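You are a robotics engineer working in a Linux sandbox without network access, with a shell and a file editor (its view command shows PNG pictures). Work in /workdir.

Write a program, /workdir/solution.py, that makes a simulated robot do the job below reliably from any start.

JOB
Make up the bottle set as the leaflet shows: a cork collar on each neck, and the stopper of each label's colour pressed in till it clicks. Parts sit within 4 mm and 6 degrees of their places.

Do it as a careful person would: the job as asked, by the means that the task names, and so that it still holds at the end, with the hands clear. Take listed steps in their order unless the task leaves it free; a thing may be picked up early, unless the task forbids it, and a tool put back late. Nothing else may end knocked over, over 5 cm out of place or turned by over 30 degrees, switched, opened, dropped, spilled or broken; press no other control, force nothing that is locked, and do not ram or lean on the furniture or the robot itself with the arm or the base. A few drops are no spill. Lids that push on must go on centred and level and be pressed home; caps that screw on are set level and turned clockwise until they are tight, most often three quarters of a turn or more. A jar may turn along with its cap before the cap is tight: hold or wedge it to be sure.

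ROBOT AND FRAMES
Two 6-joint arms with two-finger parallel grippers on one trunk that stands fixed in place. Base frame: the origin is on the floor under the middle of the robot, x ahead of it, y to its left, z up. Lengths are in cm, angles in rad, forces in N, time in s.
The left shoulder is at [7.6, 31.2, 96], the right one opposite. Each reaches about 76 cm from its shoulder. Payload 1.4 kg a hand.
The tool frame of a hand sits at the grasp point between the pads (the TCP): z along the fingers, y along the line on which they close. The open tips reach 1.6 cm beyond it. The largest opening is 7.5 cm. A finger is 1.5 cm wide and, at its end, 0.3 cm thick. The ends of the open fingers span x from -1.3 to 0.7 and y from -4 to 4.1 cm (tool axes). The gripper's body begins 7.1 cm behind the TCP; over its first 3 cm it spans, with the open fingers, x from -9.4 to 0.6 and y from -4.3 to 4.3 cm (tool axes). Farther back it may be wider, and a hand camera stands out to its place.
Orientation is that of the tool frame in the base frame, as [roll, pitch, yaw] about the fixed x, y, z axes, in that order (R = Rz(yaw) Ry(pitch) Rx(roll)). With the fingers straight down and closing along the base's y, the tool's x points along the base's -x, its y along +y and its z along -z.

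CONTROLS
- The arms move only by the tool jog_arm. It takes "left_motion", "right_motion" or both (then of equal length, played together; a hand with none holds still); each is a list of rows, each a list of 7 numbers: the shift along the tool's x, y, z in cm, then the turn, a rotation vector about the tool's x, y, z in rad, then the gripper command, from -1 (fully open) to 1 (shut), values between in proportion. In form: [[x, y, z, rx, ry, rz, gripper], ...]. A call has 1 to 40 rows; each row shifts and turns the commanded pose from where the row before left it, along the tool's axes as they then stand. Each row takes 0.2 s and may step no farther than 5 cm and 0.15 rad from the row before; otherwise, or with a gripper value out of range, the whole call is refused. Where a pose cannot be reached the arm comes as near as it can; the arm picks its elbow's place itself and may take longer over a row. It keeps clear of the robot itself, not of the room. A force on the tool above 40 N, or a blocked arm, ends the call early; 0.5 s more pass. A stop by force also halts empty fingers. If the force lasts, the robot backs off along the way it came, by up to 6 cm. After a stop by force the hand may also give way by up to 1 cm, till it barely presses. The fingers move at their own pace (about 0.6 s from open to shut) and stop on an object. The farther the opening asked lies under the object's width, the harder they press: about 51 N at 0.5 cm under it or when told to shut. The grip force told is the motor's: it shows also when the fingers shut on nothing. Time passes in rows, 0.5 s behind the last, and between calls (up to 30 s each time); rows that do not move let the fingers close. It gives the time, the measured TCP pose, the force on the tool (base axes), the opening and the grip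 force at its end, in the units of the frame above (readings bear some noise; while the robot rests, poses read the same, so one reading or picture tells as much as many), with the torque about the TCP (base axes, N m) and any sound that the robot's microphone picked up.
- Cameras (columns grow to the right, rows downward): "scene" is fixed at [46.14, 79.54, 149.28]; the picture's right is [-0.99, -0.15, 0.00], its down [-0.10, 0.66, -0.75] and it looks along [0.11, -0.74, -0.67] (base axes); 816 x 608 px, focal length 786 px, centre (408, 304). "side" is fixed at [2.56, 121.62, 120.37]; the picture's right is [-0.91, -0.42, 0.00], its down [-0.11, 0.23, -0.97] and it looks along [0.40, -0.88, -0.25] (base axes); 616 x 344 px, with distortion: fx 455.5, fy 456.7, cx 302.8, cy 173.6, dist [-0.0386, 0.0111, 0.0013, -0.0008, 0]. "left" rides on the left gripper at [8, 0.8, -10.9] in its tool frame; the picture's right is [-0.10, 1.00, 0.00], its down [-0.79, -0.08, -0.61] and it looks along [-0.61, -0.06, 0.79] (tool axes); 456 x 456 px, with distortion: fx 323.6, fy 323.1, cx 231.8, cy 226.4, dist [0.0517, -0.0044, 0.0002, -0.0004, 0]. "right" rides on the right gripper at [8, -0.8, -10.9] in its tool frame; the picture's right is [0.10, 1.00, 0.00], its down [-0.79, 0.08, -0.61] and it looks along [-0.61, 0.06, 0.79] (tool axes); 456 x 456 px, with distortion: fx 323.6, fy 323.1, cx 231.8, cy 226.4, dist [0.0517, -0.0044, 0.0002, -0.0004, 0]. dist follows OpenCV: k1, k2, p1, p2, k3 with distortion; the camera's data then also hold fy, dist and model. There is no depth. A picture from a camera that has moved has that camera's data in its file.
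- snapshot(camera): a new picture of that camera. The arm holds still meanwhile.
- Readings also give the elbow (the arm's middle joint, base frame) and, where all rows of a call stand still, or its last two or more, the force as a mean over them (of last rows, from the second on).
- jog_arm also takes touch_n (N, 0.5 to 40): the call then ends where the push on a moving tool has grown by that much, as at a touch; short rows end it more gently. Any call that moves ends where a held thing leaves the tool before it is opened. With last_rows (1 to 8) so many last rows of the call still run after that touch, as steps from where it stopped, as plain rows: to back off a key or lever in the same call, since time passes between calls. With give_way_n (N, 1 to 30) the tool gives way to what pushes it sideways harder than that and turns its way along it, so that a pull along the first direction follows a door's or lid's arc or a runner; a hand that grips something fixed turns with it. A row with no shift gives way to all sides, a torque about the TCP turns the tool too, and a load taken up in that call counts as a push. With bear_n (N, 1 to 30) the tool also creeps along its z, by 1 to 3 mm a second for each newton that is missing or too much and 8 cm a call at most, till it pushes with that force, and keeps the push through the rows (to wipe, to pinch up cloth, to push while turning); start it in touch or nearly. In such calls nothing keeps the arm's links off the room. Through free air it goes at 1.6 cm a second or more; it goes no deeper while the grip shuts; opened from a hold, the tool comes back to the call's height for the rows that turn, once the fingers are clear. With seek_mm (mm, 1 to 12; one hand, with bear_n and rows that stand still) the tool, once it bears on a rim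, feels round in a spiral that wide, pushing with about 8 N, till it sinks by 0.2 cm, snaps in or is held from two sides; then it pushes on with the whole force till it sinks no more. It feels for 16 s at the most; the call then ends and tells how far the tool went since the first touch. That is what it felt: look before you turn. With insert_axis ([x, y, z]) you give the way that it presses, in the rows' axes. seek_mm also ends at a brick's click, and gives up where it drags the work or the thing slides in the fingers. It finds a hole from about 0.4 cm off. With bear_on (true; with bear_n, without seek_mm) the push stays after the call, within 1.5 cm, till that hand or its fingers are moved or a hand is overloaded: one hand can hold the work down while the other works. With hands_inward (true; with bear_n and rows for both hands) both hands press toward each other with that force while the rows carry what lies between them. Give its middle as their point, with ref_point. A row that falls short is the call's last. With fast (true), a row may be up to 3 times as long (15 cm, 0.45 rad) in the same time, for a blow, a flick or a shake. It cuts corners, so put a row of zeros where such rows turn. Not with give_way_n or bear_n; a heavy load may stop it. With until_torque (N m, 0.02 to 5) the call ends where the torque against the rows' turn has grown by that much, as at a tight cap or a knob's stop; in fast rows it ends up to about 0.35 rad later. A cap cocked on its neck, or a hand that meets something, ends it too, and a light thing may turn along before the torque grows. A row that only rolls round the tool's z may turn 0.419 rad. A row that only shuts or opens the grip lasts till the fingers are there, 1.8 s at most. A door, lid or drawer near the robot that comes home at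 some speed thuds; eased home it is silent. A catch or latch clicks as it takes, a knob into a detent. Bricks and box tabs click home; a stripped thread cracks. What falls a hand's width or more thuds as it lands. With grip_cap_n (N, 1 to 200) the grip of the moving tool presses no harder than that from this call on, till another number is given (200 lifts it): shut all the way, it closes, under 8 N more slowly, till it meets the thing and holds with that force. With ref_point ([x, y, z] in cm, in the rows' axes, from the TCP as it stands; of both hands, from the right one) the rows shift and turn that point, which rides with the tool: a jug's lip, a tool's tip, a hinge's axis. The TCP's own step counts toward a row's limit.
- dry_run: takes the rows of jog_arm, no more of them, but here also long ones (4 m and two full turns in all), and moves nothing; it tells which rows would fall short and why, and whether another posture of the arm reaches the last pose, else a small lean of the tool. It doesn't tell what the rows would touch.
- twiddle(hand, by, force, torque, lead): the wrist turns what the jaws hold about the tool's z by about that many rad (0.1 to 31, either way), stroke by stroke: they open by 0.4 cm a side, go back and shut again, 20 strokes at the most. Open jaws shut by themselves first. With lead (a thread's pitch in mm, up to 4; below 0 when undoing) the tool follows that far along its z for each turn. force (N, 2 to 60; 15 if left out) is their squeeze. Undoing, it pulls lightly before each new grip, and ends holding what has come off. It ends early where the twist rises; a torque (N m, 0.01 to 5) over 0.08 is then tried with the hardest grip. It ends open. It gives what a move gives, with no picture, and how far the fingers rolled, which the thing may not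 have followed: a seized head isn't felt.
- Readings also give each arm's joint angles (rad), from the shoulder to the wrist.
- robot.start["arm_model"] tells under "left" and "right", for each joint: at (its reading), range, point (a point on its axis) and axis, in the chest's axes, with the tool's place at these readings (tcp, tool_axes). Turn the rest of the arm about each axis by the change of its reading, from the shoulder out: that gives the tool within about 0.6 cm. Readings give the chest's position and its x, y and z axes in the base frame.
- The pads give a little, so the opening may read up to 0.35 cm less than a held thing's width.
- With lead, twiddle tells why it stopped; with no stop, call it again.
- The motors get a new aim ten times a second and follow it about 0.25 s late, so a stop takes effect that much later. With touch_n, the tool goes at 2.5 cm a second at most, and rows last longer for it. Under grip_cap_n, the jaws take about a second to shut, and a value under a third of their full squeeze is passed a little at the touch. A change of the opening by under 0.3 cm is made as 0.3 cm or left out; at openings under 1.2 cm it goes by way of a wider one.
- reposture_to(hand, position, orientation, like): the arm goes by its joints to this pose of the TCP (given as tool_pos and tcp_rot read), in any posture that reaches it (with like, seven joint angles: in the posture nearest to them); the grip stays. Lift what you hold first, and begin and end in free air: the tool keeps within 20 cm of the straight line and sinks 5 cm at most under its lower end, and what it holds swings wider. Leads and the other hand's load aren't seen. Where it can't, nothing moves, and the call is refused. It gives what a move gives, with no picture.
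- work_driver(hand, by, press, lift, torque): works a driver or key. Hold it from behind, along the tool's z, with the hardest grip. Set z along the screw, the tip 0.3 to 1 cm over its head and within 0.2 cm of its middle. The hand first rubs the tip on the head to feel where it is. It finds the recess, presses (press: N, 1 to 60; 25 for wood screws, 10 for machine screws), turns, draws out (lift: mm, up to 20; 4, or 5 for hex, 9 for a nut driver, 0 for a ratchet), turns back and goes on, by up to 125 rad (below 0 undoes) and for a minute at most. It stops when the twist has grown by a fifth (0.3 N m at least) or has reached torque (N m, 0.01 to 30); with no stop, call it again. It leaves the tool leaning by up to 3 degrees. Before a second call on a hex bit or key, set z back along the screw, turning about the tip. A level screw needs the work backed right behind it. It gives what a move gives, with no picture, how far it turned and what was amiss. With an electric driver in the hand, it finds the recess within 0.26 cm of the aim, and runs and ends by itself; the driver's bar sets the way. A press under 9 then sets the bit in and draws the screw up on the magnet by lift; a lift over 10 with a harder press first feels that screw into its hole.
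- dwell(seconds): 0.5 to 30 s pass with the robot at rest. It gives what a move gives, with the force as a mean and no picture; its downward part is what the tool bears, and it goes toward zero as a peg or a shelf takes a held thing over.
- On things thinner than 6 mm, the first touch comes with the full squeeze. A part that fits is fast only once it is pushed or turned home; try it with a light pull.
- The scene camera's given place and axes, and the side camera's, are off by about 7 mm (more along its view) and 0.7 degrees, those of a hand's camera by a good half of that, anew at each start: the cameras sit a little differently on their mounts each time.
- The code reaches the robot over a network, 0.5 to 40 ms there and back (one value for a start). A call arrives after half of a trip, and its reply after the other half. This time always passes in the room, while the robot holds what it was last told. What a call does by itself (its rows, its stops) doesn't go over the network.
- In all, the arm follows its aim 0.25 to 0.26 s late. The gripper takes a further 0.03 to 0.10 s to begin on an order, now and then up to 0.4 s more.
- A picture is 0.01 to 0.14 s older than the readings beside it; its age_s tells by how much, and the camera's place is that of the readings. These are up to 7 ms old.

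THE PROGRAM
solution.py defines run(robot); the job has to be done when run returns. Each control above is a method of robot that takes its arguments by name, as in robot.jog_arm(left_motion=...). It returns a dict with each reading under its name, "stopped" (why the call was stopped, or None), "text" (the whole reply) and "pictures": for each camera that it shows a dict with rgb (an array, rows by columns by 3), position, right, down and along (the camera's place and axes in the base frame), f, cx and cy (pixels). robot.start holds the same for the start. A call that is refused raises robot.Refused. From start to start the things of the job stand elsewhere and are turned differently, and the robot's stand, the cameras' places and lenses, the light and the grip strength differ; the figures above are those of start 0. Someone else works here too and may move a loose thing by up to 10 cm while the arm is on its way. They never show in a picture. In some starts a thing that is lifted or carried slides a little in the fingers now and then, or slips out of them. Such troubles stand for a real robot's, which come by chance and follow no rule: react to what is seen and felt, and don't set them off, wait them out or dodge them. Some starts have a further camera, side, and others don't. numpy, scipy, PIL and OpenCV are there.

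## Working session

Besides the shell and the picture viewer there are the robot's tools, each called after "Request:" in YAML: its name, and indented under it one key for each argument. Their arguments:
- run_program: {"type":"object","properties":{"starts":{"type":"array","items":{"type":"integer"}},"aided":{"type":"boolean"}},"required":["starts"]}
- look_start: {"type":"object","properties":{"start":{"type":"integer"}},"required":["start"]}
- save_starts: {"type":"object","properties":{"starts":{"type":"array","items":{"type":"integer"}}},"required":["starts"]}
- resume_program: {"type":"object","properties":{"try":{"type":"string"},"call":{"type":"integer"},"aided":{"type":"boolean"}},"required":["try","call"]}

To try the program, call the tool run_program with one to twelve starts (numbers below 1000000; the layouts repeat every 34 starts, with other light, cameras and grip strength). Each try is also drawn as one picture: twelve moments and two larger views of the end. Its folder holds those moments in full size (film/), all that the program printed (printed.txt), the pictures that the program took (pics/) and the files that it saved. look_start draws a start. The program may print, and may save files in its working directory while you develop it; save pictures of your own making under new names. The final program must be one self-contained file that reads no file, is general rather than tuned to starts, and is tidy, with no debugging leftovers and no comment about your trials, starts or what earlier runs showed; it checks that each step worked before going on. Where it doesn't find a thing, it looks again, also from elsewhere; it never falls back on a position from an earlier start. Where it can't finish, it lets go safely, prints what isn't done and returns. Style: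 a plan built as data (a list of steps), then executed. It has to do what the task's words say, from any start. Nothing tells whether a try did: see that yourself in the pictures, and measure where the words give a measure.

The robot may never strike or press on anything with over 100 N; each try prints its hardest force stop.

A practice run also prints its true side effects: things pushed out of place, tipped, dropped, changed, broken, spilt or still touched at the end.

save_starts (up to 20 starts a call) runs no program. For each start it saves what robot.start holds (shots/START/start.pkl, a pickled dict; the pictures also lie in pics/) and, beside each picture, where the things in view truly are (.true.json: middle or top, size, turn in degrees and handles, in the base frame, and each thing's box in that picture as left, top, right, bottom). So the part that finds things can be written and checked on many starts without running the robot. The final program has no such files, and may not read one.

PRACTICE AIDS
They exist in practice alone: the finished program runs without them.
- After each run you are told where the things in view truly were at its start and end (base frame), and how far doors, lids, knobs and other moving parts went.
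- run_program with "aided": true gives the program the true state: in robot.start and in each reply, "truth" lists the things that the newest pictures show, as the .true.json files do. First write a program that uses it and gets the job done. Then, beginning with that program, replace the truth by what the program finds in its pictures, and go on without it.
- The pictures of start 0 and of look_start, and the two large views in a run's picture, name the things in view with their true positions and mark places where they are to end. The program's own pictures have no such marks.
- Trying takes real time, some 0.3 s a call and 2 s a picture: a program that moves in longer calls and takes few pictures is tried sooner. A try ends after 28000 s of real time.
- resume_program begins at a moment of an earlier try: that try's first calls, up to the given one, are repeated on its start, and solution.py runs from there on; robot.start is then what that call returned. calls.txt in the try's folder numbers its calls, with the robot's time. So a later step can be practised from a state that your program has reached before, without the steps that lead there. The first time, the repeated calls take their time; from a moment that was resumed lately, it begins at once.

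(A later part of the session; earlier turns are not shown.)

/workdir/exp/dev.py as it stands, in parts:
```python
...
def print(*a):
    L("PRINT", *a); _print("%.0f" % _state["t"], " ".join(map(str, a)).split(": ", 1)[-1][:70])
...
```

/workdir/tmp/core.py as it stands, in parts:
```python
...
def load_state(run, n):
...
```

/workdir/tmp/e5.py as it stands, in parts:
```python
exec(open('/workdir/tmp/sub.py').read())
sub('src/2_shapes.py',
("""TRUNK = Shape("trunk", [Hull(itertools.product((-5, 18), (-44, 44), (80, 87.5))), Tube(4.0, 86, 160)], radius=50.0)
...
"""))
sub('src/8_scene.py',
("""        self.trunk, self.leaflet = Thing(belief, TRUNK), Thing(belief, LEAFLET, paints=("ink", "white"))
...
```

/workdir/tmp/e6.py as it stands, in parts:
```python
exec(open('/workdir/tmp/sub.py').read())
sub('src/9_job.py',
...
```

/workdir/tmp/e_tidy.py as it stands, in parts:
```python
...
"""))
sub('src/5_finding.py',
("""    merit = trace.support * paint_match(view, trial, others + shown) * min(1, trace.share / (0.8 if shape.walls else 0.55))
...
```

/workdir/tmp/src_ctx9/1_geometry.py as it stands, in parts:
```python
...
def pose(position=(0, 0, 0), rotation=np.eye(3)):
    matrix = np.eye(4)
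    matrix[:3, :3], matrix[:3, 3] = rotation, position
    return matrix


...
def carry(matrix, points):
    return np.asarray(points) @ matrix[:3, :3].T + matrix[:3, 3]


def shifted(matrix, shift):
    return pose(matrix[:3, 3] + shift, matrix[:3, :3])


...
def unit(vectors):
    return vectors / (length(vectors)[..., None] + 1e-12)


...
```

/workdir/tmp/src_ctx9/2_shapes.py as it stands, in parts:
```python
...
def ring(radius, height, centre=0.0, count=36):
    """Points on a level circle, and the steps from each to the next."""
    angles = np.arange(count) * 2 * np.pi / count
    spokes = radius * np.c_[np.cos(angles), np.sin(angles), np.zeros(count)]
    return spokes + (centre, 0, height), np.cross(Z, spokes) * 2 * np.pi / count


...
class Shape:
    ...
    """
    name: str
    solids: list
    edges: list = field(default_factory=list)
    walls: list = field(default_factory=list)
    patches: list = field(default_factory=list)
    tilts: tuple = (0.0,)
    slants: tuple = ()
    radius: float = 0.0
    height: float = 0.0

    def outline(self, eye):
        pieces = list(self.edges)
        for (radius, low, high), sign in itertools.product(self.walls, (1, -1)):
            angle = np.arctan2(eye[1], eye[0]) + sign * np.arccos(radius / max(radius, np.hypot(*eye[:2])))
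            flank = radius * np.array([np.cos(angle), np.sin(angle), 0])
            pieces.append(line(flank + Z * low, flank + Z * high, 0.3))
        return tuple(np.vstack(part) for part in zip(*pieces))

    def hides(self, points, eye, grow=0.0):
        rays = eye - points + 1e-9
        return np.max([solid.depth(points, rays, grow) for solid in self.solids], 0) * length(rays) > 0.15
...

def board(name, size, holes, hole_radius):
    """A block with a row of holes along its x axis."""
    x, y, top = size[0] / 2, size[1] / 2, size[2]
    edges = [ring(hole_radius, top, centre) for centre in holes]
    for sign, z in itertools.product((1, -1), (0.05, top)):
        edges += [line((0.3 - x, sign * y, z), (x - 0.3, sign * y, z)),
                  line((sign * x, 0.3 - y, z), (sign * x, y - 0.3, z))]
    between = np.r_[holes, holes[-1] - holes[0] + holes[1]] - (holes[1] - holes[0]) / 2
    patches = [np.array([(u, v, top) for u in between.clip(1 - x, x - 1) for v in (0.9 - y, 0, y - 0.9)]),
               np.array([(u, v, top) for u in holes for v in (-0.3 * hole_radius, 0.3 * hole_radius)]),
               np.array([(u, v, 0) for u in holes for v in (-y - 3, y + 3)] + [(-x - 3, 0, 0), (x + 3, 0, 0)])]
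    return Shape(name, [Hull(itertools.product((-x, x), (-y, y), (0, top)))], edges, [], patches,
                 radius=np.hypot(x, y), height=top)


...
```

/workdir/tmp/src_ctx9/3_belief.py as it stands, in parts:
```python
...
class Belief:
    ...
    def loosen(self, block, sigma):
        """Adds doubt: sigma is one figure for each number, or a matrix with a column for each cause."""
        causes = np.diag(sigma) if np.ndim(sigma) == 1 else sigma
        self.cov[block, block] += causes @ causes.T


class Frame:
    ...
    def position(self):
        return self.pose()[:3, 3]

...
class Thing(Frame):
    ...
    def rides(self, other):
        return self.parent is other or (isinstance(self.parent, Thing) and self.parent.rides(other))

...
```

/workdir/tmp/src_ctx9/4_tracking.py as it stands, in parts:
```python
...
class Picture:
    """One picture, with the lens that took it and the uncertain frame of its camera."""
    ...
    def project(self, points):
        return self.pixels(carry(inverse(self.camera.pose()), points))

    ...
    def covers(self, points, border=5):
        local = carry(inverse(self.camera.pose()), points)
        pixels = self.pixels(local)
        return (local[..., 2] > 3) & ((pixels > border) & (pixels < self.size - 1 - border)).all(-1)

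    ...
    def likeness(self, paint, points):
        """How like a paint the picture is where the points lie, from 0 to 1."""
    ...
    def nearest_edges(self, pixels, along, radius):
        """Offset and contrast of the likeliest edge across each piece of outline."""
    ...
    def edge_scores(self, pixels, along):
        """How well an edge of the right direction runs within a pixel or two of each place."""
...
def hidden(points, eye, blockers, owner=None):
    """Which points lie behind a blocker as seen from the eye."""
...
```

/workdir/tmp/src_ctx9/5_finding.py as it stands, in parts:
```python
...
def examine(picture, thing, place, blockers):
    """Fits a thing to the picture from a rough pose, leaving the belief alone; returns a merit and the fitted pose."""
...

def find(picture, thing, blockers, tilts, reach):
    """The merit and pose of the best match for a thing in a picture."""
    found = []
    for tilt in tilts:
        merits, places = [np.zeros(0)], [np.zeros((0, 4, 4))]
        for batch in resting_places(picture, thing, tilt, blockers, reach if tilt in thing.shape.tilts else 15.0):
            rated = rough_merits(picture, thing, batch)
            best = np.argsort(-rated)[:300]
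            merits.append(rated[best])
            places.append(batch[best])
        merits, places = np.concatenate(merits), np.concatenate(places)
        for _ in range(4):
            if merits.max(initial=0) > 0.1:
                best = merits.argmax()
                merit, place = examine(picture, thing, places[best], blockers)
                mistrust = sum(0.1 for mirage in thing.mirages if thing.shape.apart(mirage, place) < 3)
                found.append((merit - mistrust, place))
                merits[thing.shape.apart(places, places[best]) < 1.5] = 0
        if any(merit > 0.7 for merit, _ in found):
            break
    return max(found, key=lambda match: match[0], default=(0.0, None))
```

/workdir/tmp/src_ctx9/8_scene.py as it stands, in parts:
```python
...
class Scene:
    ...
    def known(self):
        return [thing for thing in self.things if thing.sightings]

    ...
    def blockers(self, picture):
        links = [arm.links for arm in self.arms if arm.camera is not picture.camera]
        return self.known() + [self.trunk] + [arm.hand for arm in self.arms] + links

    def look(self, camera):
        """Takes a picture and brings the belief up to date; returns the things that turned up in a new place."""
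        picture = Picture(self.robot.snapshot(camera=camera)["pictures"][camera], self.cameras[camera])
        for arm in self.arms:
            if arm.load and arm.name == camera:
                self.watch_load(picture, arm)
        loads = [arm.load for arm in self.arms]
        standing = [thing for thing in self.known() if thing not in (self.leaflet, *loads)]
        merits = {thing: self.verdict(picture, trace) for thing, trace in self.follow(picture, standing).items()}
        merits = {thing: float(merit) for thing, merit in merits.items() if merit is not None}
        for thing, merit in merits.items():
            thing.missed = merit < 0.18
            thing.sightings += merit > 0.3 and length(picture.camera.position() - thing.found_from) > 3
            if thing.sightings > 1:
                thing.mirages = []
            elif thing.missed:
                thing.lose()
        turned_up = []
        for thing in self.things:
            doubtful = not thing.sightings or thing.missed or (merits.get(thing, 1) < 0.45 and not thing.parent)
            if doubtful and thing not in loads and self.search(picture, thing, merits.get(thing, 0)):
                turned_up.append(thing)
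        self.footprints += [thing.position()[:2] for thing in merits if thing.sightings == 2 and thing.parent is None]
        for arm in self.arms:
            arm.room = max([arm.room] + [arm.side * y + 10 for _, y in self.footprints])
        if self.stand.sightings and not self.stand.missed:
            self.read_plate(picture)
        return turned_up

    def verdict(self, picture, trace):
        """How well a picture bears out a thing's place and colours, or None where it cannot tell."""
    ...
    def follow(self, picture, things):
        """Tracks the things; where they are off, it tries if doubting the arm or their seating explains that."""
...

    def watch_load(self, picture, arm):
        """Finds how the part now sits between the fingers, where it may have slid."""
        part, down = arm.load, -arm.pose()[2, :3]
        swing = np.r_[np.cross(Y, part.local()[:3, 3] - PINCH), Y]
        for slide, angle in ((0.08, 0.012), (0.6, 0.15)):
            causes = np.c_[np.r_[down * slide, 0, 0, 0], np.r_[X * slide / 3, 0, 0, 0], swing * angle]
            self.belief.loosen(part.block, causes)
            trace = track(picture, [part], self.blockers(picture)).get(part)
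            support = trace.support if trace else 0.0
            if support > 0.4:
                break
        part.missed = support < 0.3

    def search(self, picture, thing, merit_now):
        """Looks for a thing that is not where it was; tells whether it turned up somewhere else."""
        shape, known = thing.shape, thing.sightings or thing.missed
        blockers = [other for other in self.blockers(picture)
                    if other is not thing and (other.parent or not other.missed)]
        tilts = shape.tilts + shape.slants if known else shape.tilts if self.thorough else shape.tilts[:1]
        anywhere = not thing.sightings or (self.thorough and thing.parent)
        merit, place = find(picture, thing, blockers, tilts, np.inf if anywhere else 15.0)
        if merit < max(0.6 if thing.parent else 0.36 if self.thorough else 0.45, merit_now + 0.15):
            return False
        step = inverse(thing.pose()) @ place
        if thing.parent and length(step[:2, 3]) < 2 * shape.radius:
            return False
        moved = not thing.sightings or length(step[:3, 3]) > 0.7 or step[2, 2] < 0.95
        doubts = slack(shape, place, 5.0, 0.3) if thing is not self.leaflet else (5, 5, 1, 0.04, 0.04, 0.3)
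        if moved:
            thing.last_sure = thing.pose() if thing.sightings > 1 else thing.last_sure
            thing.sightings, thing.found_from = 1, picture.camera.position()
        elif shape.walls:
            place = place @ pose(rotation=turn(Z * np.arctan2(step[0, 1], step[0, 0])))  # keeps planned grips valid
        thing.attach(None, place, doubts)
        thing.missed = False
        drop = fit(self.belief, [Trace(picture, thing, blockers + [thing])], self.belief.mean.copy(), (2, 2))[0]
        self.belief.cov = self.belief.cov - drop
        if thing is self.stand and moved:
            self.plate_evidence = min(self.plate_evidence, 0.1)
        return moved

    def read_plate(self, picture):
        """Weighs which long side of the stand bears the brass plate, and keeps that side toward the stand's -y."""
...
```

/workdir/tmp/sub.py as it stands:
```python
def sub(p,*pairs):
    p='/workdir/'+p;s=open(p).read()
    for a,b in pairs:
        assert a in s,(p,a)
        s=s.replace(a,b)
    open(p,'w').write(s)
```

```bash
cd /workdir && cat src/4_tracking.py; cat tmp/core.py; sed -n 1,60p src/1_geometry.py
```

```text
# ------------------------------------------------------------------ pictures

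PAINTS = {  # ranges of log(red / green), log(blue / green) and log(brightness), all against the table's colour
    "red": ((0.3, 1.6), (-0.15, 0.15), (-1.6, 0.2)),
    "black": ((-0.03, 0.1), (-0.1, 0.05), (-2.3, -0.9)),
    "white": ((-0.05, 0.06), (-0.08, 0.05), (-0.7, 0.6)),
    "yellow": ((0.05, 0.3), (-2.2, -0.6), (-1.3, 0.3)),
    "green": ((-0.7, -0.1), (-0.7, -0.08), (-1.7, -0.7)),
    "brown": ((0.16, 0.7), (-0.7, -0.06), (-1.8, -0.9)),
    "blue": ((-0.35, 0.02), (0.2, 1.0), (-1.7, -0.6)),
    "clear": ((-0.1, 0.02), (-0.1, 0.02), (-0.9, 0.1)),
    "cork": ((0.12, 0.33), (-0.46, -0.16), (-1.7, -0.1)),
    "dark wood": ((0.08, 0.32), (-0.3, -0.05), (-1.0, -0.3)),
    "pale wood": ((0.1, 0.25), (-0.38, -0.12), (-0.35, 0.05)),
    "hollow": ((0.15, 0.45), (-0.5, -0.08), (-2.8, -1.0)),
    "ink": ((0.08, 0.45), (-0.45, -0.04), (-2.4, -0.7)),
    "table": ((-0.04, 0.06), (-0.07, 0.05), (-0.9, 0.4)),
    "brass": ((0.1, 0.22), (-0.8, -0.36), (-1.2, 0.1)),
}
WORK_AREA = ((12.0, 84.0), (-70.0, 70.0))


def table_grid(spacing):
    xs, ys = np.meshgrid(*(np.arange(low, high, spacing) for low, high in WORK_AREA))
    return np.c_[xs.ravel(), ys.ravel(), np.full(xs.size, TABLE_HEIGHT)]


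class Picture:
    """One picture, with the lens that took it and the uncertain frame of its camera."""

    def __init__(self, data, camera):
        self.camera, self.rgb = camera, np.asarray(data["rgb"])
        self.size = np.array(self.rgb.shape[1::-1])
        self.focal = np.array([data["f"], data.get("fy", data["f"])])
        self.centre = np.array([data["cx"], data["cy"]]) - 0.5
        self.distortion = data.get("dist", (0.0, 0.0))[:2]
        self.smooth = cv2.GaussianBlur(self.rgb.astype(np.float32), (0, 0), 0.6)
        self.ridges, self.tints, self.likenesses = None, None, {}

    def pixels(self, local):
        """Projects points that are given in the camera's frame."""
        flat = local[..., :2] / np.maximum(local[..., 2:], 0.5)
        square = np.minimum((flat ** 2).sum(-1, keepdims=True), 2)
        return flat * (1 + square * (self.distortion[0] + square * self.distortion[1])) * self.focal + self.centre

    def project(self, points):
        return self.pixels(carry(inverse(self.camera.pose()), points))

    def slopes(self, points):
        """Pixels of the points, and how they change as the points shift."""
        pixels = self.project(points + np.vstack([np.zeros(3), 1e-3 * np.eye(3)])[:, None])
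        return pixels[0], np.moveaxis(pixels[1:] - pixels[0], 0, -1) / 1e-3

    def covers(self, points, border=5):
        local = carry(inverse(self.camera.pose()), points)
        pixels = self.pixels(local)
        return (local[..., 2] > 3) & ((pixels > border) & (pixels < self.size - 1 - border)).all(-1)

    def sample(self, pixels, image=None, method=cv2.INTER_LINEAR):
        image = self.smooth if image is None else image
        flat = pixels.reshape(-1, 2).astype(np.float32)
        grid = np.resize(flat, (len(flat) // 4096 + 1, min(len(flat), 4096), 2))
        values = cv2.remap(image, grid, None, method, borderMode=cv2.BORDER_REPLICATE)
        return values.reshape(-1, *image.shape[2:])[:len(flat)].reshape(*pixels.shape[:-1], *image.shape[2:])

    def table_colour(self):
        """The colour of the lit table, from the greyer and brighter spots of the picture."""
        spots = self.smooth[::12, ::12].reshape(-1, 3)
        saturation = np.ptp(np.log(spots + 4), axis=1).clip(0.45)
        greys = spots[np.argsort(saturation, kind="stable")[:len(spots) * 2 // 3]]
        return np.median(greys[greys.sum(1) >= np.quantile(greys.sum(1), 0.7)], 0).clip(1)

    def likeness(self, paint, points):
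        """How like a paint the picture is where the points lie, from 0 to 1."""
        if self.tints is None:
            red, green, blue = np.moveaxis(self.smooth / self.table_colour() + 0.05, 2, 0)
            self.tints = np.log(np.dstack([red / green, blue / green, (red + green + blue) / 3]))
        if paint not in self.likenesses:
            low, high = np.transpose(PAINTS[paint])
            beyond = (self.tints - self.tints.clip(low, high)) / (0.05, 0.06, 0.2)
            self.likenesses[paint] = np.exp(-0.5 * (beyond ** 2).sum(2)).astype(np.float32)
        return self.sample(self.project(points), self.likenesses[paint])

    def nearest_edges(self, pixels, along, radius):
        """Offset and contrast of the likeliest edge across each piece of outline."""
        steps = np.arange(-radius - 1, radius + 1.01, 0.5)
        across = pixels[:, None] + (along[:, ::-1] * (-1, 1))[:, None] * steps[:, None]
        strips = [self.sample(across + k * along[:, None], method=cv2.INTER_CUBIC) for k in (-1.2, 0, 1.2)]
        profile = sum(strips) / 3
        slope = length(profile[:, 2:] - profile[:, :-2])
        skewed = length(strips[2] - strips[0])[:, 1:-1] / 2.4
        contrast = np.maximum(slope - 1.5 * skewed, 0) / (profile[:, 1:-1].mean(2) + 25)
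        peaks = (slope[:, 1:-1] >= slope[:, 2:]) & (slope[:, 1:-1] > slope[:, :-2])
        merit = peaks * np.sqrt(contrast[:, 1:-1]) * np.exp(-0.5 * (steps[2:-2] / (0.7 * radius)) ** 2)
        rows, best = np.arange(len(pixels)), merit.argmax(1) + 1
        before, peak, after = (slope[rows, best + k] for k in (-1, 0, 1))
        seen = merit.max(1) > 0
        offset = steps[best + 1] + 0.25 * (before - after) / np.minimum(before - 2 * peak + after, -1e-6)
        return np.where(seen, offset, 0), contrast[rows, best] * seen

    def edge_maps(self):
        """For each of eight directions, how much more of an edge runs near each pixel than in its surroundings."""
        tone = np.log(self.smooth + 25)
        dx, dy = cv2.Sobel(tone, cv2.CV_32F, 1, 0) / 8, cv2.Sobel(tone, cv2.CV_32F, 0, 1) / 8
        xx, xy, yy = (cv2.GaussianBlur((a * b).sum(2), (0, 0), 0.8) for a, b in ((dx, dx), (dx, dy), (dy, dy)))
        angles = (np.arange(8) * np.pi / 8).astype(np.float32)
        slopes = [np.sqrt(np.abs(xx * sine * sine - 2 * xy * sine * cosine + yy * cosine * cosine))
                  for sine, cosine in zip(np.sin(angles), np.cos(angles))]
        maps = np.zeros((8, *xx.shape), np.float32)
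        for k in range(8):
            edge = np.maximum(slopes[k] - 1.5 * slopes[k - 4], 0)
            edge /= edge + 0.06
            maps[k] = cv2.GaussianBlur(cv2.dilate(edge, np.ones((3, 3))), (0, 0), 1.0) - cv2.blur(edge, (21, 21))
        return maps

    def edge_scores(self, pixels, along):
        """How well an edge of the right direction runs within a pixel or two of each place."""
        if self.ridges is None:
            self.ridges = self.edge_maps()
        direction = np.rint(np.arctan2(along[..., 1], along[..., 0]) * 8 / np.pi).astype(int) % 8
        spot = np.rint(pixels).astype(int).clip(0, self.size - 1)
        return self.ridges[direction, spot[..., 1], spot[..., 0]]


def hidden(points, eye, blockers, owner=None):
    """Which points lie behind a blocker as seen from the eye."""
    covered = np.zeros(len(points), bool)
    for blocker in blockers:
        back = inverse(blocker.pose())
        covered |= blocker.shape.hides(carry(back, points), carry(back, eye), 0.0 if blocker is owner else 0.2)
    return covered


class Trace:
    """The part of a thing's outline that a picture should show, and how it lies to the picture's edges."""

    def __init__(self, picture, thing, blockers):
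        self.picture, self.thing = picture, thing
        place, eye = thing.pose(), picture.camera.position()
        own_eye = carry(inverse(place), eye)
        points, steps = thing.shape.outline(own_eye)
        facing = ~thing.shape.hides(points, own_eye) if thing in blockers else np.ones(len(points), bool)
        shown = facing & picture.covers(carry(place, points))
        if shown.any():
            shown[shown] = ~hidden(carry(place, points[shown]), eye, [b for b in blockers if b is not thing])
        self.points, self.steps, self.share = points[shown], steps[shown], shown.sum() / facing.sum()
        self.support, self.crowding = 0.0, 1.0
        along_axis = abs(unit(own_eye - Z * thing.shape.height / 2)[2])
        self.end_on = bool(thing.shape.walls) and along_axis > 0.96
        self.depth_doubt = np.interp(along_axis, (0.1, 0.3), (0.02, 0.004)) if thing.shape is COLLAR else 0.004
        if thing.shape.walls:
            self.crowding = self.overlaps(place)

    def overlaps(self, place):
        """How many pieces of the outline fall on each piece in the picture, so that no edge counts twice."""
        pixels = self.picture.project(carry(place, self.points))
        spans = self.picture.project(carry(place, self.points + self.steps * 0.01)) * 100 - pixels * 100
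        apart, along = pixels[:, None] - pixels, unit(spans)
        beside = (apart * along[:, ::-1] * (-1, 1)).sum(2)
        ahead = np.abs((apart * along).sum(2)) / (length(spans) + 1e-6)
        return (np.exp(-(beside / 2) ** 2) * (1 - ahead).clip(0)).sum(1)

    def aim(self):
        """Projects the outline as now believed; the slopes are for a motion of the thing against the camera."""
        place = self.thing.pose()
        arms = self.points @ place[:3, :3].T
        self.pixels, slopes = self.picture.slopes(arms + place[:3, 3])
        along = np.einsum("nij,nj->ni", slopes, self.steps @ place[:3, :3].T)
        self.along, self.weights = unit(along), np.minimum(length(along) / 4, 1) / self.crowding
        self.slopes = np.concatenate([slopes, np.cross(arms[:, None], slopes)], 2)
        self.motions = twists_at(place[:3, 3], self.thing.motions() - self.picture.camera.motions())

    def measure(self, radius):
        self.aim()
        self.offsets, contrast = self.picture.nearest_edges(self.pixels, self.along, radius)
        self.sharpness = np.clip(contrast / 0.08, 0, 1) ** 2
        self.across = np.einsum("ni,nij->nj", self.along[:, ::-1] * (-1, 1), self.slopes)
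        agreement = self.sharpness / (1 + (self.offsets / 0.9) ** 4)
        self.support = agreement @ self.weights / (self.weights.sum() + 2)
        return self.support


def fit(belief, traces, prior, radii):
    """Moves the mean till the outlines lie on the edges; returns the drop in covariance and the strain on the prior."""
    eye = traces[0].picture.camera.position()
    depths = [trace.depth_doubt * np.r_[trace.thing.middle() - eye, 0, 0, 0] for trace in traces]
    scatter = block_diag(*(np.diag(np.square([0.015] * 3 + [0.002] * 3)) + np.outer(depth, depth) for depth in depths))
    for radius in radii:
        for trace in traces:
            trace.measure(radius)
        motions = np.vstack([trace.motions for trace in traces])
        cross = belief.cov @ motions.T
        spread, start = motions @ cross + scatter, motions @ (prior - belief.mean)
        moves = np.zeros(len(start))
        for _ in range(5):
            blocks, pulls = [], []
            for trace, move in zip(traces, moves.reshape(-1, 6)):
                misfit = (trace.offsets - trace.across @ move) / (0.3 * radius)
                weighted = trace.across.T * (trace.weights * trace.sharpness / (1 + misfit ** 2) / (0.3 * radius) ** 2)
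                blocks.append(weighted @ trace.across)
                pulls.append(weighted @ trace.offsets)
            information = block_diag(*blocks)
            blend = np.linalg.inv(np.eye(len(start)) + information @ spread)
            pull = blend @ (np.concatenate(pulls) - information @ start)
            moves = start + spread @ pull
        belief.mean = prior + cross @ pull
    drop = cross @ blend @ information @ cross.T
    return (drop + drop.T) / 2, pull @ spread @ pull


def likely_means(belief, traces, count=3):
    """Tries the belief's widest doubts on a grid; returns the means that put the outlines best on edges."""
    for trace in traces:
        trace.aim()
    values, vectors = np.linalg.eigh(belief.cov)
    root = vectors * np.sqrt(values.clip(0))
    pick = slice(None, None, 1 + sum(len(trace.points) for trace in traces) // 250)
    slopes = np.vstack([trace.slopes[pick] @ (trace.motions @ root) for trace in traces])
    pixels, along, weights = (np.concatenate([getattr(trace, name)[pick] for trace in traces])
                              for name in ("pixels", "along", "weights"))
    flat = slopes.reshape(-1, len(root))
    values, vectors = np.linalg.eigh(flat.T @ flat / len(pixels))
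    widths, modes = np.sqrt(values[:-4:-1].clip(1e-6)), vectors[:, :-4:-1]
    reach = np.minimum(3 * widths / 2.5, 24).astype(int)
    axes = [np.linspace(-3, 3, 2 * steps + 1) * (steps > 0) for steps in reach]
    grid = np.stack(np.meshgrid(*axes), -1).reshape(-1, 3)
    grid = grid[length(grid) <= 3.05]
    flow = (slopes @ modes).astype(np.float32)
    outlines = (pixels + np.einsum("gk,nik->gni", part, flow) for part in np.array_split(grid, 1 + len(grid) // 4000))
    scores = np.concatenate([traces[0].picture.edge_scores(outline, along) @ weights for outline in outlines])
    scores = scores / weights.sum() - 0.003 * length(grid) ** 2
    means = []
    while len(means) < count and np.isfinite(scores.max()):
        best = grid[scores.argmax()]
        means.append(belief.mean + root @ modes @ best)
        scores[length((grid - best) * widths) < 6] = -np.inf
    return means


def track(picture, things, blockers, least=0.4):
    """Updates the belief with the things that the picture bears out; returns the traces of all in view."""
    belief = picture.camera.belief

    def traces_of(chosen):
        return [trace for trace in (Trace(picture, thing, blockers) for thing in chosen) if len(trace.points) >= 12]

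    prior, traces = belief.mean.copy(), traces_of(things)
    best, best_merit = prior, -np.inf
    for mean in likely_means(belief, traces) if traces else []:
        belief.mean = mean
        traces = traces_of(things)
        if traces:
            strain = fit(belief, traces, prior, (5, 3, 2))[1]
            merit = sum((trace.measure(2) - 0.2) * trace.weights.sum() for trace in traces) - 0.2 * strain
            if merit > best_merit:
                best, best_merit = belief.mean, merit
    belief.mean = best
    traces = traces_of(things)
    borne_out = [trace for trace in traces if trace.measure(2) > least]
    if borne_out:
        belief.cov = belief.cov - fit(belief, borne_out, prior, (2, 2))[0]
    else:
        belief.mean = prior
    for trace in traces:
        trace.measure(2)
    return {trace.thing: trace for trace in traces}


import glob,pickle,sys,time
for f in sorted(glob.glob('/workdir/src/[0-9]_*.py')): exec(compile(open(f).read(),f,'exec'))
np.set_printoptions(precision=3,suppress=True,linewidth=170)
allt=pickle.load(open('/workdir/tmp/allt.pkl','rb'))
def overlay(pic,traces,sc=2):
    im=cv2.resize(pic.rgb,None,fx=sc,fy=sc,interpolation=cv2.INTER_CUBIC)[...,::-1].copy()
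    for t in traces:
        for u,o,s in zip(t.pixels,t.offsets,t.sharpness): cv2.circle(im,tuple(((u+.5)*sc-.5).round().astype(int)),1,(0,255,0) if s>.4 and abs(o)<1 else (0,0,255),-1)
        cv2.putText(im,'%.2f'%t.support,tuple((t.pixels.mean(0)*sc).astype(int)),0,.45,(255,0,255),1)
    return im
def tile(ims,n,out='/workdir/tmp/a.png'):
    h=max(i.shape[0] for i in ims);w=max(i.shape[1] for i in ims)
    ims=[np.pad(i,((0,h-i.shape[0]),(0,w-i.shape[1]),(0,0))) for i in ims]
    while len(ims)%n: ims.append(ims[0]*0)
    cv2.imwrite(out,np.vstack([np.hstack(ims[k:k+n]) for k in range(0,len(ims),n)]))
def shape_of(n): return STAND if 'stand' in n else HOLDER if 'holder' in n else BOTTLE if 'l bottle' in n else COLLAR if 'collar' in n else STOPPER if 'l stopper' in n else None
def true_pose(t): return pose(t['centre'][:2]+[74],turn(Z*np.radians(t['yaw']+(90 if 'holder' in t['name'] else 0))))
class _Un(pickle.Unpickler):
    def persistent_load(self, k): return None if k=='None' else globals()[k]
def load_state(run, n):
    scene, name, d, t = _Un(open('/workdir/runs/%s/s%03d.pkl'%(run,n),'rb')).load()
    d['rgb']=cv2.imdecode(np.frombuffer(d.pop('png'),np.uint8),1)
    class R:
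        def snapshot(self,camera): return dict(pictures={camera:d})
    scene.robot=R()
    for a in scene.arms:
        if not hasattr(a,'room'): a.room=max([44.]+[a.side*y+10 for _,y in scene.footprints])
    if not hasattr(scene,'keep_out'): scene.keep_out=Thing(scene.belief,KEEP_OUT)
    return scene,name,d
def short(scene,t): return t.name.replace(" bottle", "B").replace(" stopper", "S").replace("cork collar", "C%d" % (scene.collars.index(t) if t.shape is COLLAR else 0))
"""Makes up the bottle set: bottles into the stand, a collar on each neck, the stoppers pressed home.

One Gaussian belief holds the errors of both arms and all cameras together with the poses of the
things. Every picture refines it by fitting the outlines of the things to the edges that it shows.
Lengths are in cm, angles in rad, and poses are 4 x 4 matrices.
"""
import copy
import itertools
from dataclasses import dataclass, field, replace

import cv2
import numpy as np
from scipy.linalg import block_diag
from scipy.spatial import ConvexHull
from scipy.spatial.transform import Rotation

# ------------------------------------------------------------------ geometry

X, Y, Z = np.eye(3)
TABLE_HEIGHT = 74.0
SIDES = {"left": 1, "right": -1}
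JOINT_LOW = np.array([-2.583, -1.536, 0.035, -1.536, 0.035, -2.059])
JOINT_HIGH = np.array([3.019, 2.059, 3.054, 1.536, 3.107, 2.059])
FINGERS_DOWN = np.diag([-1.0, 1.0, -1.0])
HALF_TURN = np.diag([-1.0, -1.0, 1.0, 1.0])
FULL_OPENING = 7.5


class Setback(Exception):
    """A step did not work out; the message says how."""


class Obstruction(Setback):
    """An arm could not go the way that was chosen for it."""


class Misfit(Obstruction):
    """A part does not go where it should, and had better be taken anew."""


class DeadEnd(Setback):
    """As things stand, trying again would not help."""


def turn(vector):
    return cv2.Rodrigues(np.asarray(vector, float))[0]


def turn_vector(rotation):
    return Rotation.from_matrix(rotation).as_rotvec()


def pose(position=(0, 0, 0), rotation=np.eye(3)):
    matrix = np.eye(4)
    matrix[:3, :3], matrix[:3, 3] = rotation, position
    return matrix


def inverse(matrix):
    return pose(-matrix[:3, 3] @ matrix[:3, :3], matrix[:3, :3].T)
```

```bash
cd /workdir && export OMP_NUM_THREADS=1 OPENBLAS_NUM_THREADS=1; cat > tmp/t50.py <<'EOF'
exec(open('/workdir/tmp/core.py').read())
run=sys.argv[1]
for n in map(int,sys.argv[2:]):
    scene,name,d=load_state(run,n)
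    st=scene.stand
    if not st.sightings: continue
    pic=Picture(d,scene.cameras[name])
    loads=[a.load for a in scene.arms]
    tr=scene.follow(pic,[t for t in scene.known() if t not in (scene.leaflet,*loads)])
    for th,pitch in ((st,7.6),(scene.holder,6.2)):
        if th not in tr: continue
        bl=[o for o in scene.blockers(pic) if o is not th]
        t0=time.time()
        ms=[examine(pic,th,th.pose()@pose(X*pitch*k),bl)[0] for k in (-2,-1,0,1,2)]
        print(n,name,th.name,'share %.2f sup %.2f'%(tr[th].share,tr[th].support),'verdict',scene.verdict(pic,tr[th]) and round(scene.verdict(pic,tr[th]),2),np.round(ms,2),'%.2fs'%(time.time()-t0))
EOF
python3 tmp/t50.py 032_start64 2 4 6 7 8 9 10 11 12 17 45 46; python3 tmp/t50.py 032_start66 2 3 4 5 6 8 10 12 14 16 20 24 30 36 40 50
```

```text
2 left stand share 0.43 sup 0.88 verdict None [0.   0.08 0.62 0.87 0.93] 0.20s
2 left holder share 0.60 sup 0.93 verdict 0.47 [0.12 0.3  0.47 0.46 0.35] 0.20s
4 right stand share 0.49 sup 0.82 verdict None [0.   0.11 0.74 0.79 0.91] 0.22s
6 left stand share 0.45 sup 0.86 verdict None [0.89 0.89 0.7  0.09 0.  ] 0.20s
6 left holder share 1.00 sup 0.90 verdict 0.82 [0.23 0.35 0.41 0.24 0.07] 0.25s
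7 scene stand share 0.28 sup 0.95 verdict None [0.47 0.49 0.49 0.09 0.02] 0.22s
7 scene holder share 1.00 sup 0.93 verdict 0.86 [0.33 0.41 0.71 0.35 0.23] 0.34s
8 right stand share 0.44 sup 0.79 verdict None [0.9  0.79 0.57 0.09 0.  ] 0.21s
9 left stand share 0.48 sup 0.84 verdict None [0.88 0.82 0.7  0.1  0.  ] 0.21s
9 left holder share 0.25 sup 0.69 verdict None [0.   0.   0.09 0.03 0.05] 0.19s
10 left stand share 0.43 sup 0.81 verdict None [0.83 0.82 0.61 0.08 0.  ] 0.21s
10 left holder share 0.75 sup 0.93 verdict 0.86 [0.24 0.28 0.35 0.33 0.12] 0.23s
11 right stand share 0.44 sup 0.88 verdict None [0.91 0.77 0.71 0.1  0.  ] 0.20s
11 right holder share 0.45 sup 0.92 verdict 0.92 [0.05 0.41 0.5  0.41 0.22] 0.22s
12 scene stand share 0.27 sup 0.94 verdict None [0.13 0.14 0.14 0.09 0.02] 0.20s
12 scene holder share 1.00 sup 0.92 verdict 0.84 [0.33 0.39 0.68 0.34 0.21] 0.36s
17 left stand share 0.49 sup 0.79 verdict None [0.88 0.83 0.68 0.1  0.  ] 0.21s
17 left holder share 0.51 sup 0.90 verdict 0.8 [0.   0.38 0.35 0.26 0.1 ] 0.20s
45 right stand share 0.33 sup 0.78 verdict None [0.9  0.75 0.47 0.06 0.  ] 0.25s
46 right stand share 0.32 sup 0.82 verdict None [0.92 0.83 0.43 0.07 0.  ] 0.41s
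2 left stand share 0.26 sup 0.96 verdict None [0.12 0.21 0.46 0.   0.  ] 0.16s
2 left holder share 1.00 sup 0.91 verdict 0.73 [0.31 0.36 0.73 0.35 0.19] 0.29s
3 left stand share 0.89 sup 0.97 verdict 0.9 [0.26 0.46 0.9  0.52 0.22] 0.31s
4 right stand share 0.11 sup 0.84 verdict None [0.03 0.03 0.05 0.   0.  ] 0.14s
4 right holder share 1.00 sup 0.87 verdict 0.77 [0.27 0.36 0.66 0.35 0.16] 0.28s
6 left stand share 0.04 sup 0.64 verdict None [0.   0.01 0.02 0.   0.  ] 0.13s
6 left holder share 0.58 sup 0.90 verdict 0.84 [0.03 0.47 0.83 0.42 0.23] 0.26s
8 left holder share 0.33 sup 0.85 verdict 0.85 [0.06 0.05 0.15 0.14 0.1 ] 0.18s
10 left stand share 0.50 sup 0.96 verdict 0.93 [0.23 0.51 0.85 0.71 0.1 ] 0.27s
10 left holder share 0.77 sup 0.93 verdict 0.87 [0.37 0.45 0.73 0.51 0.02] 0.25s
12 left stand share 0.19 sup 0.84 verdict None [0.   0.22 0.3  0.03 0.  ] 0.17s
12 left holder share 0.77 sup 0.89 verdict 0.79 [0.15 0.2  0.58 0.21 0.09] 0.29s
14 left stand share 0.19 sup 0.84 verdict None [0.   0.16 0.29 0.02 0.  ] 0.18s
14 left holder share 0.42 sup 0.89 verdict 0.89 [0.12 0.17 0.29 0.08 0.  ] 0.20s
16 left stand share 0.26 sup 0.86 verdict 0.86 [0.   0.06 0.42 0.21 0.15] 0.38s
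20 left stand share 0.46 sup 0.98 verdict 0.98 [0.05 0.52 0.75 0.73 0.35] 0.24s
24 left stand share 0.60 sup 0.96 verdict 0.92 [0.   0.37 0.9  0.43 0.04] 0.31s
30 left stand share 0.31 sup 0.79 verdict 0.79 [0.   0.12 0.37 0.36 0.13] 0.28s
36 left stand share 0.46 sup 0.95 verdict 0.95 [0.32 0.42 0.79 0.28 0.09] 0.26s
40 left stand share 0.46 sup 0.94 verdict 0.94 [0.29 0.43 0.74 0.46 0.28] 0.26s
50 right stand share 0.06 sup 0.85 verdict None [0.01 0.03 0.03 0.03 0.  ] 0.15s
50 right holder share 1.00 sup 0.88 verdict 0.78 [0.25 0.34 0.7  0.39 0.2 ] 0.31s
```

```bash
cd /workdir && export OMP_NUM_THREADS=1 OPENBLAS_NUM_THREADS=1; cat > tmp/t51.py <<'EOF'
exec(open('/workdir/tmp/core.py').read())
import os
def feats(picture, board, along, radius, blockers):
    top, place = board.shape.height, board.pose()
    rim, steps = ring(radius, top, along, 24)
    inside, around = (carry(place, ring(r, top, along, 12)[0]) for r in (0.5 * radius, radius + 0.7))
    points = np.vstack([inside, around])
    if (picture.covers(points) & ~hidden(points, picture.camera.position(), blockers, board)).mean() < 0.99: return None
    px = picture.project(carry(place, rim)); al = unit(picture.project(carry(place, rim + 0.1 * steps)) - px)
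    off, con = picture.nearest_edges(px, al, 2)
    sup = (np.clip(con / 0.08, 0, 1) ** 2 / (1 + (off / 1.2) ** 4)).mean()
    w, h = board.paints[:2]
    return [sup, picture.edge_scores(px, al).mean(), picture.likeness(h, inside).mean(), picture.likeness(w, around).mean(), picture.likeness(w, inside).mean(), picture.likeness(h, around).mean()]
rows=[]
for run in sys.argv[2:]:
    for n in list(range(2,12))+list(range(12,70,4)):
        if not os.path.exists('/workdir/runs/%s/s%03d.pkl'%(run,n)): break
        scene,name,d=load_state(run,n)
        pic=Picture(d,scene.cameras[name])
        loads=[a.load for a in scene.arms]
        tr=scene.follow(pic,[t for t in scene.known() if t not in (scene.leaflet,*loads)])
        for th,pitch,rad in ((scene.stand,7.6,2.19),(scene.holder,6.2,1.05)):
            if th not in tr: continue
            for k in (-2.5,-1.5,1.5,2.5):
                f=feats(pic,th,k*pitch,rad,scene.blockers(pic))
                if f: rows.append((run,n,name,th.name,k,*f))
pickle.dump(rows,open(sys.argv[1],'wb'))
EOF
(python3 tmp/t51.py tmp/h1.pkl 032_start64 032_start53 032_start54 032_start55 032_start58 032_start59 032_start62 032_start66 032_start67 032_start69 &
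python3 tmp/t51.py tmp/h2.pkl 031_start128 031_start40 031_start41 031_start51 031_start52 031_start57 031_start63 031_start65 028_start68 028_start71 028_start74; wait)
python3 - <<'EOF'
import pickle,numpy as np
np.set_printoptions(precision=2,suppress=True,linewidth=170)
rows=pickle.load(open('/workdir/tmp/h1.pkl','rb'))+pickle.load(open('/workdir/tmp/h2.pkl','rb'))
for nm in ('stand','holder'):
    good=[r for r in rows if r[3]==nm and not (r[0]=='032_start64' and nm=='stand')]
    P=np.array([r[5:] for r in good if abs(r[4])<2]);N=np.array([r[5:] for r in good if abs(r[4])>2])
    print(nm,len(P),len(N))
    print(' pos q5,25,50',np.quantile(P,[.05,.25,.5],0).round(2).tolist())
    print(' neg q90,99,max',np.quantile(N,[.9,.99,1],0).round(2).tolist())
    for lab,f in (('sup*h*w',lambda A:A[:,0]*A[:,2]*A[:,3]),('es*h*w',lambda A:A[:,1]*A[:,2]*A[:,3]),('h*w',lambda A:A[:,2]*A[:,3]),('sup*h',lambda A:A[:,0]*A[:,2]),('es*h',lambda A:A[:,1]*A[:,2])):
        print('  ',lab,np.quantile(f(P),[.05,.1,.25,.5]),np.sort(f(N))[-4:])
for r in rows:
    if r[0]=='032_start64' and r[3]=='stand' and abs(r[4])>2 and r[1]<13: print(r[:5],np.array(r[5:]))
EOF
```

```text
stand 151 169
 pos q5,25,50 [[0.92, 0.57, 0.89, 0.73, 0.0, 0.0], [0.98, 0.61, 0.96, 0.99, 0.0, 0.03], [0.99, 0.64, 1.0, 1.0, 0.0, 0.28]]
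 neg q90,99,max [[0.15, 0.09, 0.45, 0.58, 0.61, 0.35], [0.32, 0.19, 1.0, 0.72, 0.75, 0.58], [0.33, 0.19, 1.0, 0.79, 0.83, 0.75]]
   sup*h*w [0.69 0.76 0.92 0.97] [0.05 0.05 0.06 0.13]
   es*h*w [0.44 0.5  0.58 0.61] [0.02 0.06 0.07 0.07]
   h*w [0.71 0.84 0.95 0.98] [0.43 0.45 0.47 0.68]
   sup*h [0.84 0.89 0.94 0.98] [0.1  0.13 0.15 0.2 ]
   es*h [0.53 0.57 0.6  0.62] [0.05 0.1  0.16 0.17]
holder 280 227
 pos q5,25,50 [[0.87, 0.55, 0.1, 0.44, 0.0, 0.0], [0.97, 0.64, 0.32, 0.98, 0.0, 0.0], [0.99, 0.68, 0.56, 1.0, 0.0, 0.0]]
 neg q90,99,max [[0.07, 0.05, 0.0, 0.08, 0.07, 0.01], [0.98, 0.72, 0.97, 1.0, 0.18, 0.23], [1.0, 0.76, 1.0, 1.0, 0.22, 0.3]]
   sup*h*w [0.08 0.11 0.25 0.52] [0.9  0.94 0.98 1.  ]
   es*h*w [0.05 0.07 0.16 0.36] [0.66 0.71 0.73 0.75]
   h*w [0.08 0.11 0.25 0.53] [0.94 0.98 0.98 1.  ]
   sup*h [0.09 0.13 0.31 0.56] [0.91 0.94 0.98 1.  ]
   es*h [0.06 0.09 0.2  0.37] [0.66 0.71 0.73 0.75]
('032_start64', 2, 'left', 'stand', 2.5) [1.   0.69 1.   0.99 0.   0.  ]
('032_start64', 4, 'right', 'stand', 2.5) [0.98 0.62 1.   1.   0.   0.48]
('032_start64', 6, 'left', 'stand', -2.5) [1.   0.68 1.   0.93 0.   0.  ]
('032_start64', 8, 'right', 'stand', -2.5) [0.97 0.6  1.   1.   0.   0.29]
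('032_start64', 9, 'left', 'stand', -2.5) [1.   0.7  1.   0.86 0.   0.  ]
('032_start64', 10, 'left', 'stand', -2.5) [1.   0.67 1.   0.57 0.   0.  ]
```

```bash
cd /workdir && export OMP_NUM_THREADS=1 OPENBLAS_NUM_THREADS=1; python3 - <<'EOF'
import pickle,numpy as np
rows=pickle.load(open('/workdir/tmp/h1.pkl','rb'))+pickle.load(open('/workdir/tmp/h2.pkl','rb'))
for r in rows:
    if r[3]=='holder' and abs(r[4])>2 and r[6]>0.2: print(r[:5],np.round(r[5:],2))
exec(open('/workdir/tmp/sub.py').read())
sub('src/2_shapes.py',
('''    radius: float = 0.0
    height: float = 0.0

    def outline''','''    radius: float = 0.0
    height: float = 0.0
    holes: tuple = ()
    bore: float = 0.0

    def outline'''),
('''def board(name, size, holes, hole_radius):''','''def board(name, size, holes, bore):'''),
('''[ring(hole_radius, top, centre) for centre in holes]''','''[ring(bore, top, centre) for centre in holes]'''),
('''(-0.3 * hole_radius, 0.3 * hole_radius)''','''(-0.3 * bore, 0.3 * bore)'''),
('''radius=np.hypot(x, y), height=top)''','''radius=np.hypot(x, y), height=top, holes=holes, bore=bore)'''))
sub('src/5_finding.py',
('''def find(picture, thing, blockers, tilts, reach):''','''def shows_hole(picture, thing, along, blockers):
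    """Whether the picture shows a hole amid wood at a place on the axis of a board."""
    place, shape = thing.pose(), thing.shape
    (rim, steps), (around, _) = (ring(shape.bore + wider, shape.height, along) for wider in (0, 0.7))
    points, ahead = carry(place, rim), carry(place, rim + 0.1 * steps)
    shown = picture.covers(points) & ~hidden(points, picture.camera.position(), blockers, thing)
    edges = picture.edge_scores(picture.project(points), picture.project(ahead) - picture.project(points))
    return (edges * shown).mean() > 0.4 and picture.likeness(thing.paints[0], carry(place, around)).mean() > 0.4


def find(picture, thing, blockers, tilts, reach):'''))
sub('src/8_scene.py',
('''        standing = [thing for thing in self.known() if thing not in (self.leaflet, *loads)]
        merits = {thing: self.verdict(picture, trace) for thing, trace in self.follow(picture, standing).items()}
        merits = {thing: float(merit) for thing, merit in merits.items() if merit is not None}
''','''        traces = self.follow(picture, [thing for thing in self.known() if thing not in (self.leaflet, *loads)])
        turned_up = [thing for thing in traces if thing.shape.holes and self.realign(picture, thing)]
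        merits = {thing: self.verdict(picture, trace) for thing, trace in traces.items() if thing not in turned_up}
        merits = {thing: float(merit) for thing, merit in merits.items() if merit is not None}
'''),
('''        turned_up = []
        for thing in self.things:''','''        for thing in self.things:'''),
('''        if self.stand.sightings and not self.stand.missed:
            self.read_plate(picture)
''','''        if self.stand in turned_up:
            self.plate_evidence = min(self.plate_evidence, 0.1)
        if self.stand.sightings and not self.stand.missed and not any(thing.rides(self.stand) for thing in self.bottles):
            self.read_plate(picture)
'''),
('''        if thing is self.stand and moved:
            self.plate_evidence = min(self.plate_evidence, 0.1)
''',''),
('''    def watch_load(self, picture, arm):''','''    def realign(self, picture, thing):
        """Shifts a board that was matched a hole or more off, as a further hole beyond an end shows; tells if so."""
        holes, blockers = thing.shape.holes, self.blockers(picture)
        pitch = holes[1] - holes[0]
        for end, step in ((holes[0], -pitch), (holes[-1], pitch)):
            count = next((k for k in range(3) if not shows_hole(picture, thing, end + (k + 1) * step, blockers)), 3)
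            if count:
                thing.home = shifted(thing.home, thing.pose()[:3, 0] * count * step)
                self.belief.loosen(thing.block, (0.3, 0.3, 0, 0, 0, 0.02))
                thing.sightings, thing.found_from = 1, picture.camera.position()
                return True
        return False

    def watch_load(self, picture, arm):'''))
EOF
awk 'length>120{print FILENAME": "FNR}' src/*.py; grep -n "def shifted" -A3 src/1_geometry.py
cat > tmp/t52.py <<'EOF'
exec(open('/workdir/tmp/core.py').read())
for n in map(int,sys.argv[2:]):
    scene,name,d=load_state(sys.argv[1],n); a=scene.stand.position(); h=scene.holder.position(); r=scene.look(name)
    print(n,name,[t.name for t in r],a,'->',scene.stand.position(),'yaw %.0f'%np.degrees(np.arctan2(*scene.stand.pose()[1::-1,0])),'plate %.2f'%scene.plate_evidence,h[:2],'->',scene.holder.position()[:2])
EOF
python3 tmp/t52.py 032_start64 2 4 6 8 9 10
```

```text
('032_start69', 4, 'right', 'holder', 2.5) [1.   0.75 1.   1.   0.   0.  ]
('032_start69', 5, 'right', 'holder', 2.5) [1.   0.74 0.98 1.   0.   0.  ]
('032_start69', 6, 'right', 'holder', 2.5) [1.   0.76 0.94 1.   0.   0.  ]
('032_start69', 16, 'left', 'holder', 2.5) [0.92 0.67 0.99 0.99 0.   0.  ]
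src/8_scene.py: 69
67:def shifted(matrix, shift):
68-    return pose(matrix[:3, 3] + shift, matrix[:3, :3])
69-
70-
2 left ['stand', 'blue bottle'] [19.412  8.289 74.   ] -> [32.906  5.008 74.   ] yaw -8 plate 0.19 [ 36.334 -37.015] -> [ 35.209 -37.853]
4 right ['stand', 'brown bottle'] [17.907  7.106 74.   ] -> [32.836  4.766 74.   ] yaw -8 plate 0.75 [ 35.214 -37.917] -> [ 35.061 -38.116]
6 left ['stand'] [17.802  6.93  74.   ] -> [32.809  4.772 74.   ] yaw -8 plate 0.05 [ 35.144 -38.091] -> [ 35.203 -38.087]
8 right ['stand'] [17.767  6.904 74.   ] -> [32.812  4.766 74.   ] yaw -8 plate 0.67 [ 35.201 -38.109] -> [ 35.201 -38.121]
9 left ['stand', 'white stopper'] [17.763  6.903 74.   ] -> [32.836  4.746 74.   ] yaw -8 plate 0.07 [ 35.201 -38.121] -> [ 35.207 -38.131]
10 left ['stand'] [17.788  6.884 74.   ] -> [25.294  5.818 74.   ] yaw -8 plate 0.05 [ 35.207 -38.131] -> [ 35.229 -38.132]
```

```bash
cd /workdir && export OMP_NUM_THREADS=1 OPENBLAS_NUM_THREADS=1; python3 - <<'EOF'
exec(open('/workdir/tmp/sub.py').read())
sub('src/8_scene.py',
('''        if self.stand.sightings and not self.stand.missed and not any(thing.rides(self.stand) for thing in self.bottles):
''','''        if self.stand.sightings and not self.stand.missed and all(part.parent is not self.stand for part in self.bottles):
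'''.replace("if self.stand.sightings and not self.stand.missed and all(part.parent is not self.stand for part in self.bottles):",
"empty = not any(bottle.rides(self.stand) for bottle in self.bottles)\n        if empty and self.stand.sightings and not self.stand.missed:")))
EOF
W=230 tmp/lg.sh 032_start67 515 800 'glide|line_up|miss|sink| hold |lean_to' | cut -c1-230 | awk '{s=$1" "$2" "$3" "$4; for(i=5;i<=NF;i++) if($i ~ /white|NEW|tilt|\]/ || $2!="look") s=s" "$i; print s}' | cut -c1-170
```

```text
522.4 look 76 left whiteS:0.62
525.2 set_opening off F [-1. 0.2 2.8] c-q [-4 19 3 -13 10 -5] arg 0 w 3.07
525.2 INJECT drop white stopper [37.71 16.23 74.]
528.9 PRINT press the white stopper into the blue bottle: the white stopper slipped from the left hand
530.2 set_opening off F [-0.6 0.8 -3.5] c-q [4 -20 -15 10 9 8] arg 3.92 w 3.9
531.3 set_opening off F [0.8 0.2 0.] c-q [-10 -4 -2 9 4 -6] arg 6.3 w 6.31
534.0 look 77 left
542.9 look 78 scene NEW whiteS[43.69 76.12]tilt119
553.7 look 79 left whiteS:0.18!
569.5 look 80 right NEW whiteS[42.73 76.58]tilt110
579.2 look 81 right whiteS:0.30
589.9 look 82 left whiteS:0.15!
596.4 look 83 left
604.1 look 84 left
614.1 look 85 left
619.4 look 86 left
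624.5 look 87 left
630.4 look 88 left
636.5 look 89 left
647.2 look 90 left
657.7 look 91 right
663.7 look 92 right
669.6 look 93 right NEW whiteS[50.03 77.77]tilt71
674.7 look 94 right whiteS:0.10 NEW whiteS[50.97 75.37]tilt71
681.3 look 95 right whiteS:0.07!
689.0 look 96 right
689.0 PRINT press the white stopper into the blue bottle: the white stopper is nowhere to be seen
694.4 set_opening off F [1. 1.6 1.9] c-q [-4 -2 2 -7 7 8] arg 3.92 w 3.9
695.5 set_opening off F [-6.1 -4.3 -4.5] c-q [-6 29 -32 21 0 -5] arg 6.3 w 6.31
699.7 VISIT press the black stopper into the brown bottle left take pitch 15 cost 0.0 drop 0.0 open 5.3 ahead -0.0 lean 0 at [31.01 6.34 74.] q [0.73 0.51 2.05 0.36 1.5 -
704.4 look 97 left
713.0 look 98 left NEW whiteS[24.92 75.55]tilt90
713.0 PRINT press the black stopper into the brown bottle: the white stopper is not where it was
717.2 set_opening off F [1.2 -0.1 3.4] c-q [7 20 11 -16 10 13] arg 5.32 w 5.3
720.6 set_opening off F [2.1 -0.5 2.3] c-q [-1 -12 15 3 8 11] arg 6.3 w 6.31
720.6 VISIT press the black stopper into the brown bottle left take pitch 15 cost 0.0 drop 0.0 open 5.3 ahead -0.0 lean 0 at [31.01 6.34 74.] q [0.73 0.5 2.05 0.36 1.5 -0
722.6 look 99 left whiteS:0.15!
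732.0 look 100 left
737.5 set_opening off F [0. 0.8 4.8] c-q [4 18 8 -13 5 7] arg 0 w 3.04
740.1 look 101 left
740.1 VISIT press the black stopper into the brown bottle left held pitch 14 cost 0.1 drop 0.0 open 5.3 ahead 0.0 lean 0 at [48.77 16.52 84.11] q [0.3 0.71 1.27 0.96 1.55
747.1 look 102 left
751.2 look 103 left
770.5 left ['heard: snap'] None
774.4 set_opening off F [-2.8 0.7 -0.7] c-q [0 -2 -3 0 0 0] arg 5.32 w 5.34
775.9 look 104 left
775.9 VISIT press the red stopper into the green bottle left take pitch 15 cost 0.1 drop 0.0 open 5.3 ahead -0.0 lean 0 at [40.4 5.76 74.] q [0.6 0.74 1.65 0.54 1.51 -0.1
781.4 look 105 left
789.1 look 106 left
794.2 set_opening off F [1.4 -0.5 3.9] c-q [4 16 14 -13 6 6] arg 0 w 3.06
796.5 look 107 left
796.5 VISIT press the red stopper into the green bottle left held pitch 14 cost 0.1 drop 0.0 open 5.3 ahead -0.0 lean -0 at [48.14 23.98 84.1] q [0.14 0.62 1.42 0.89 1.56
```

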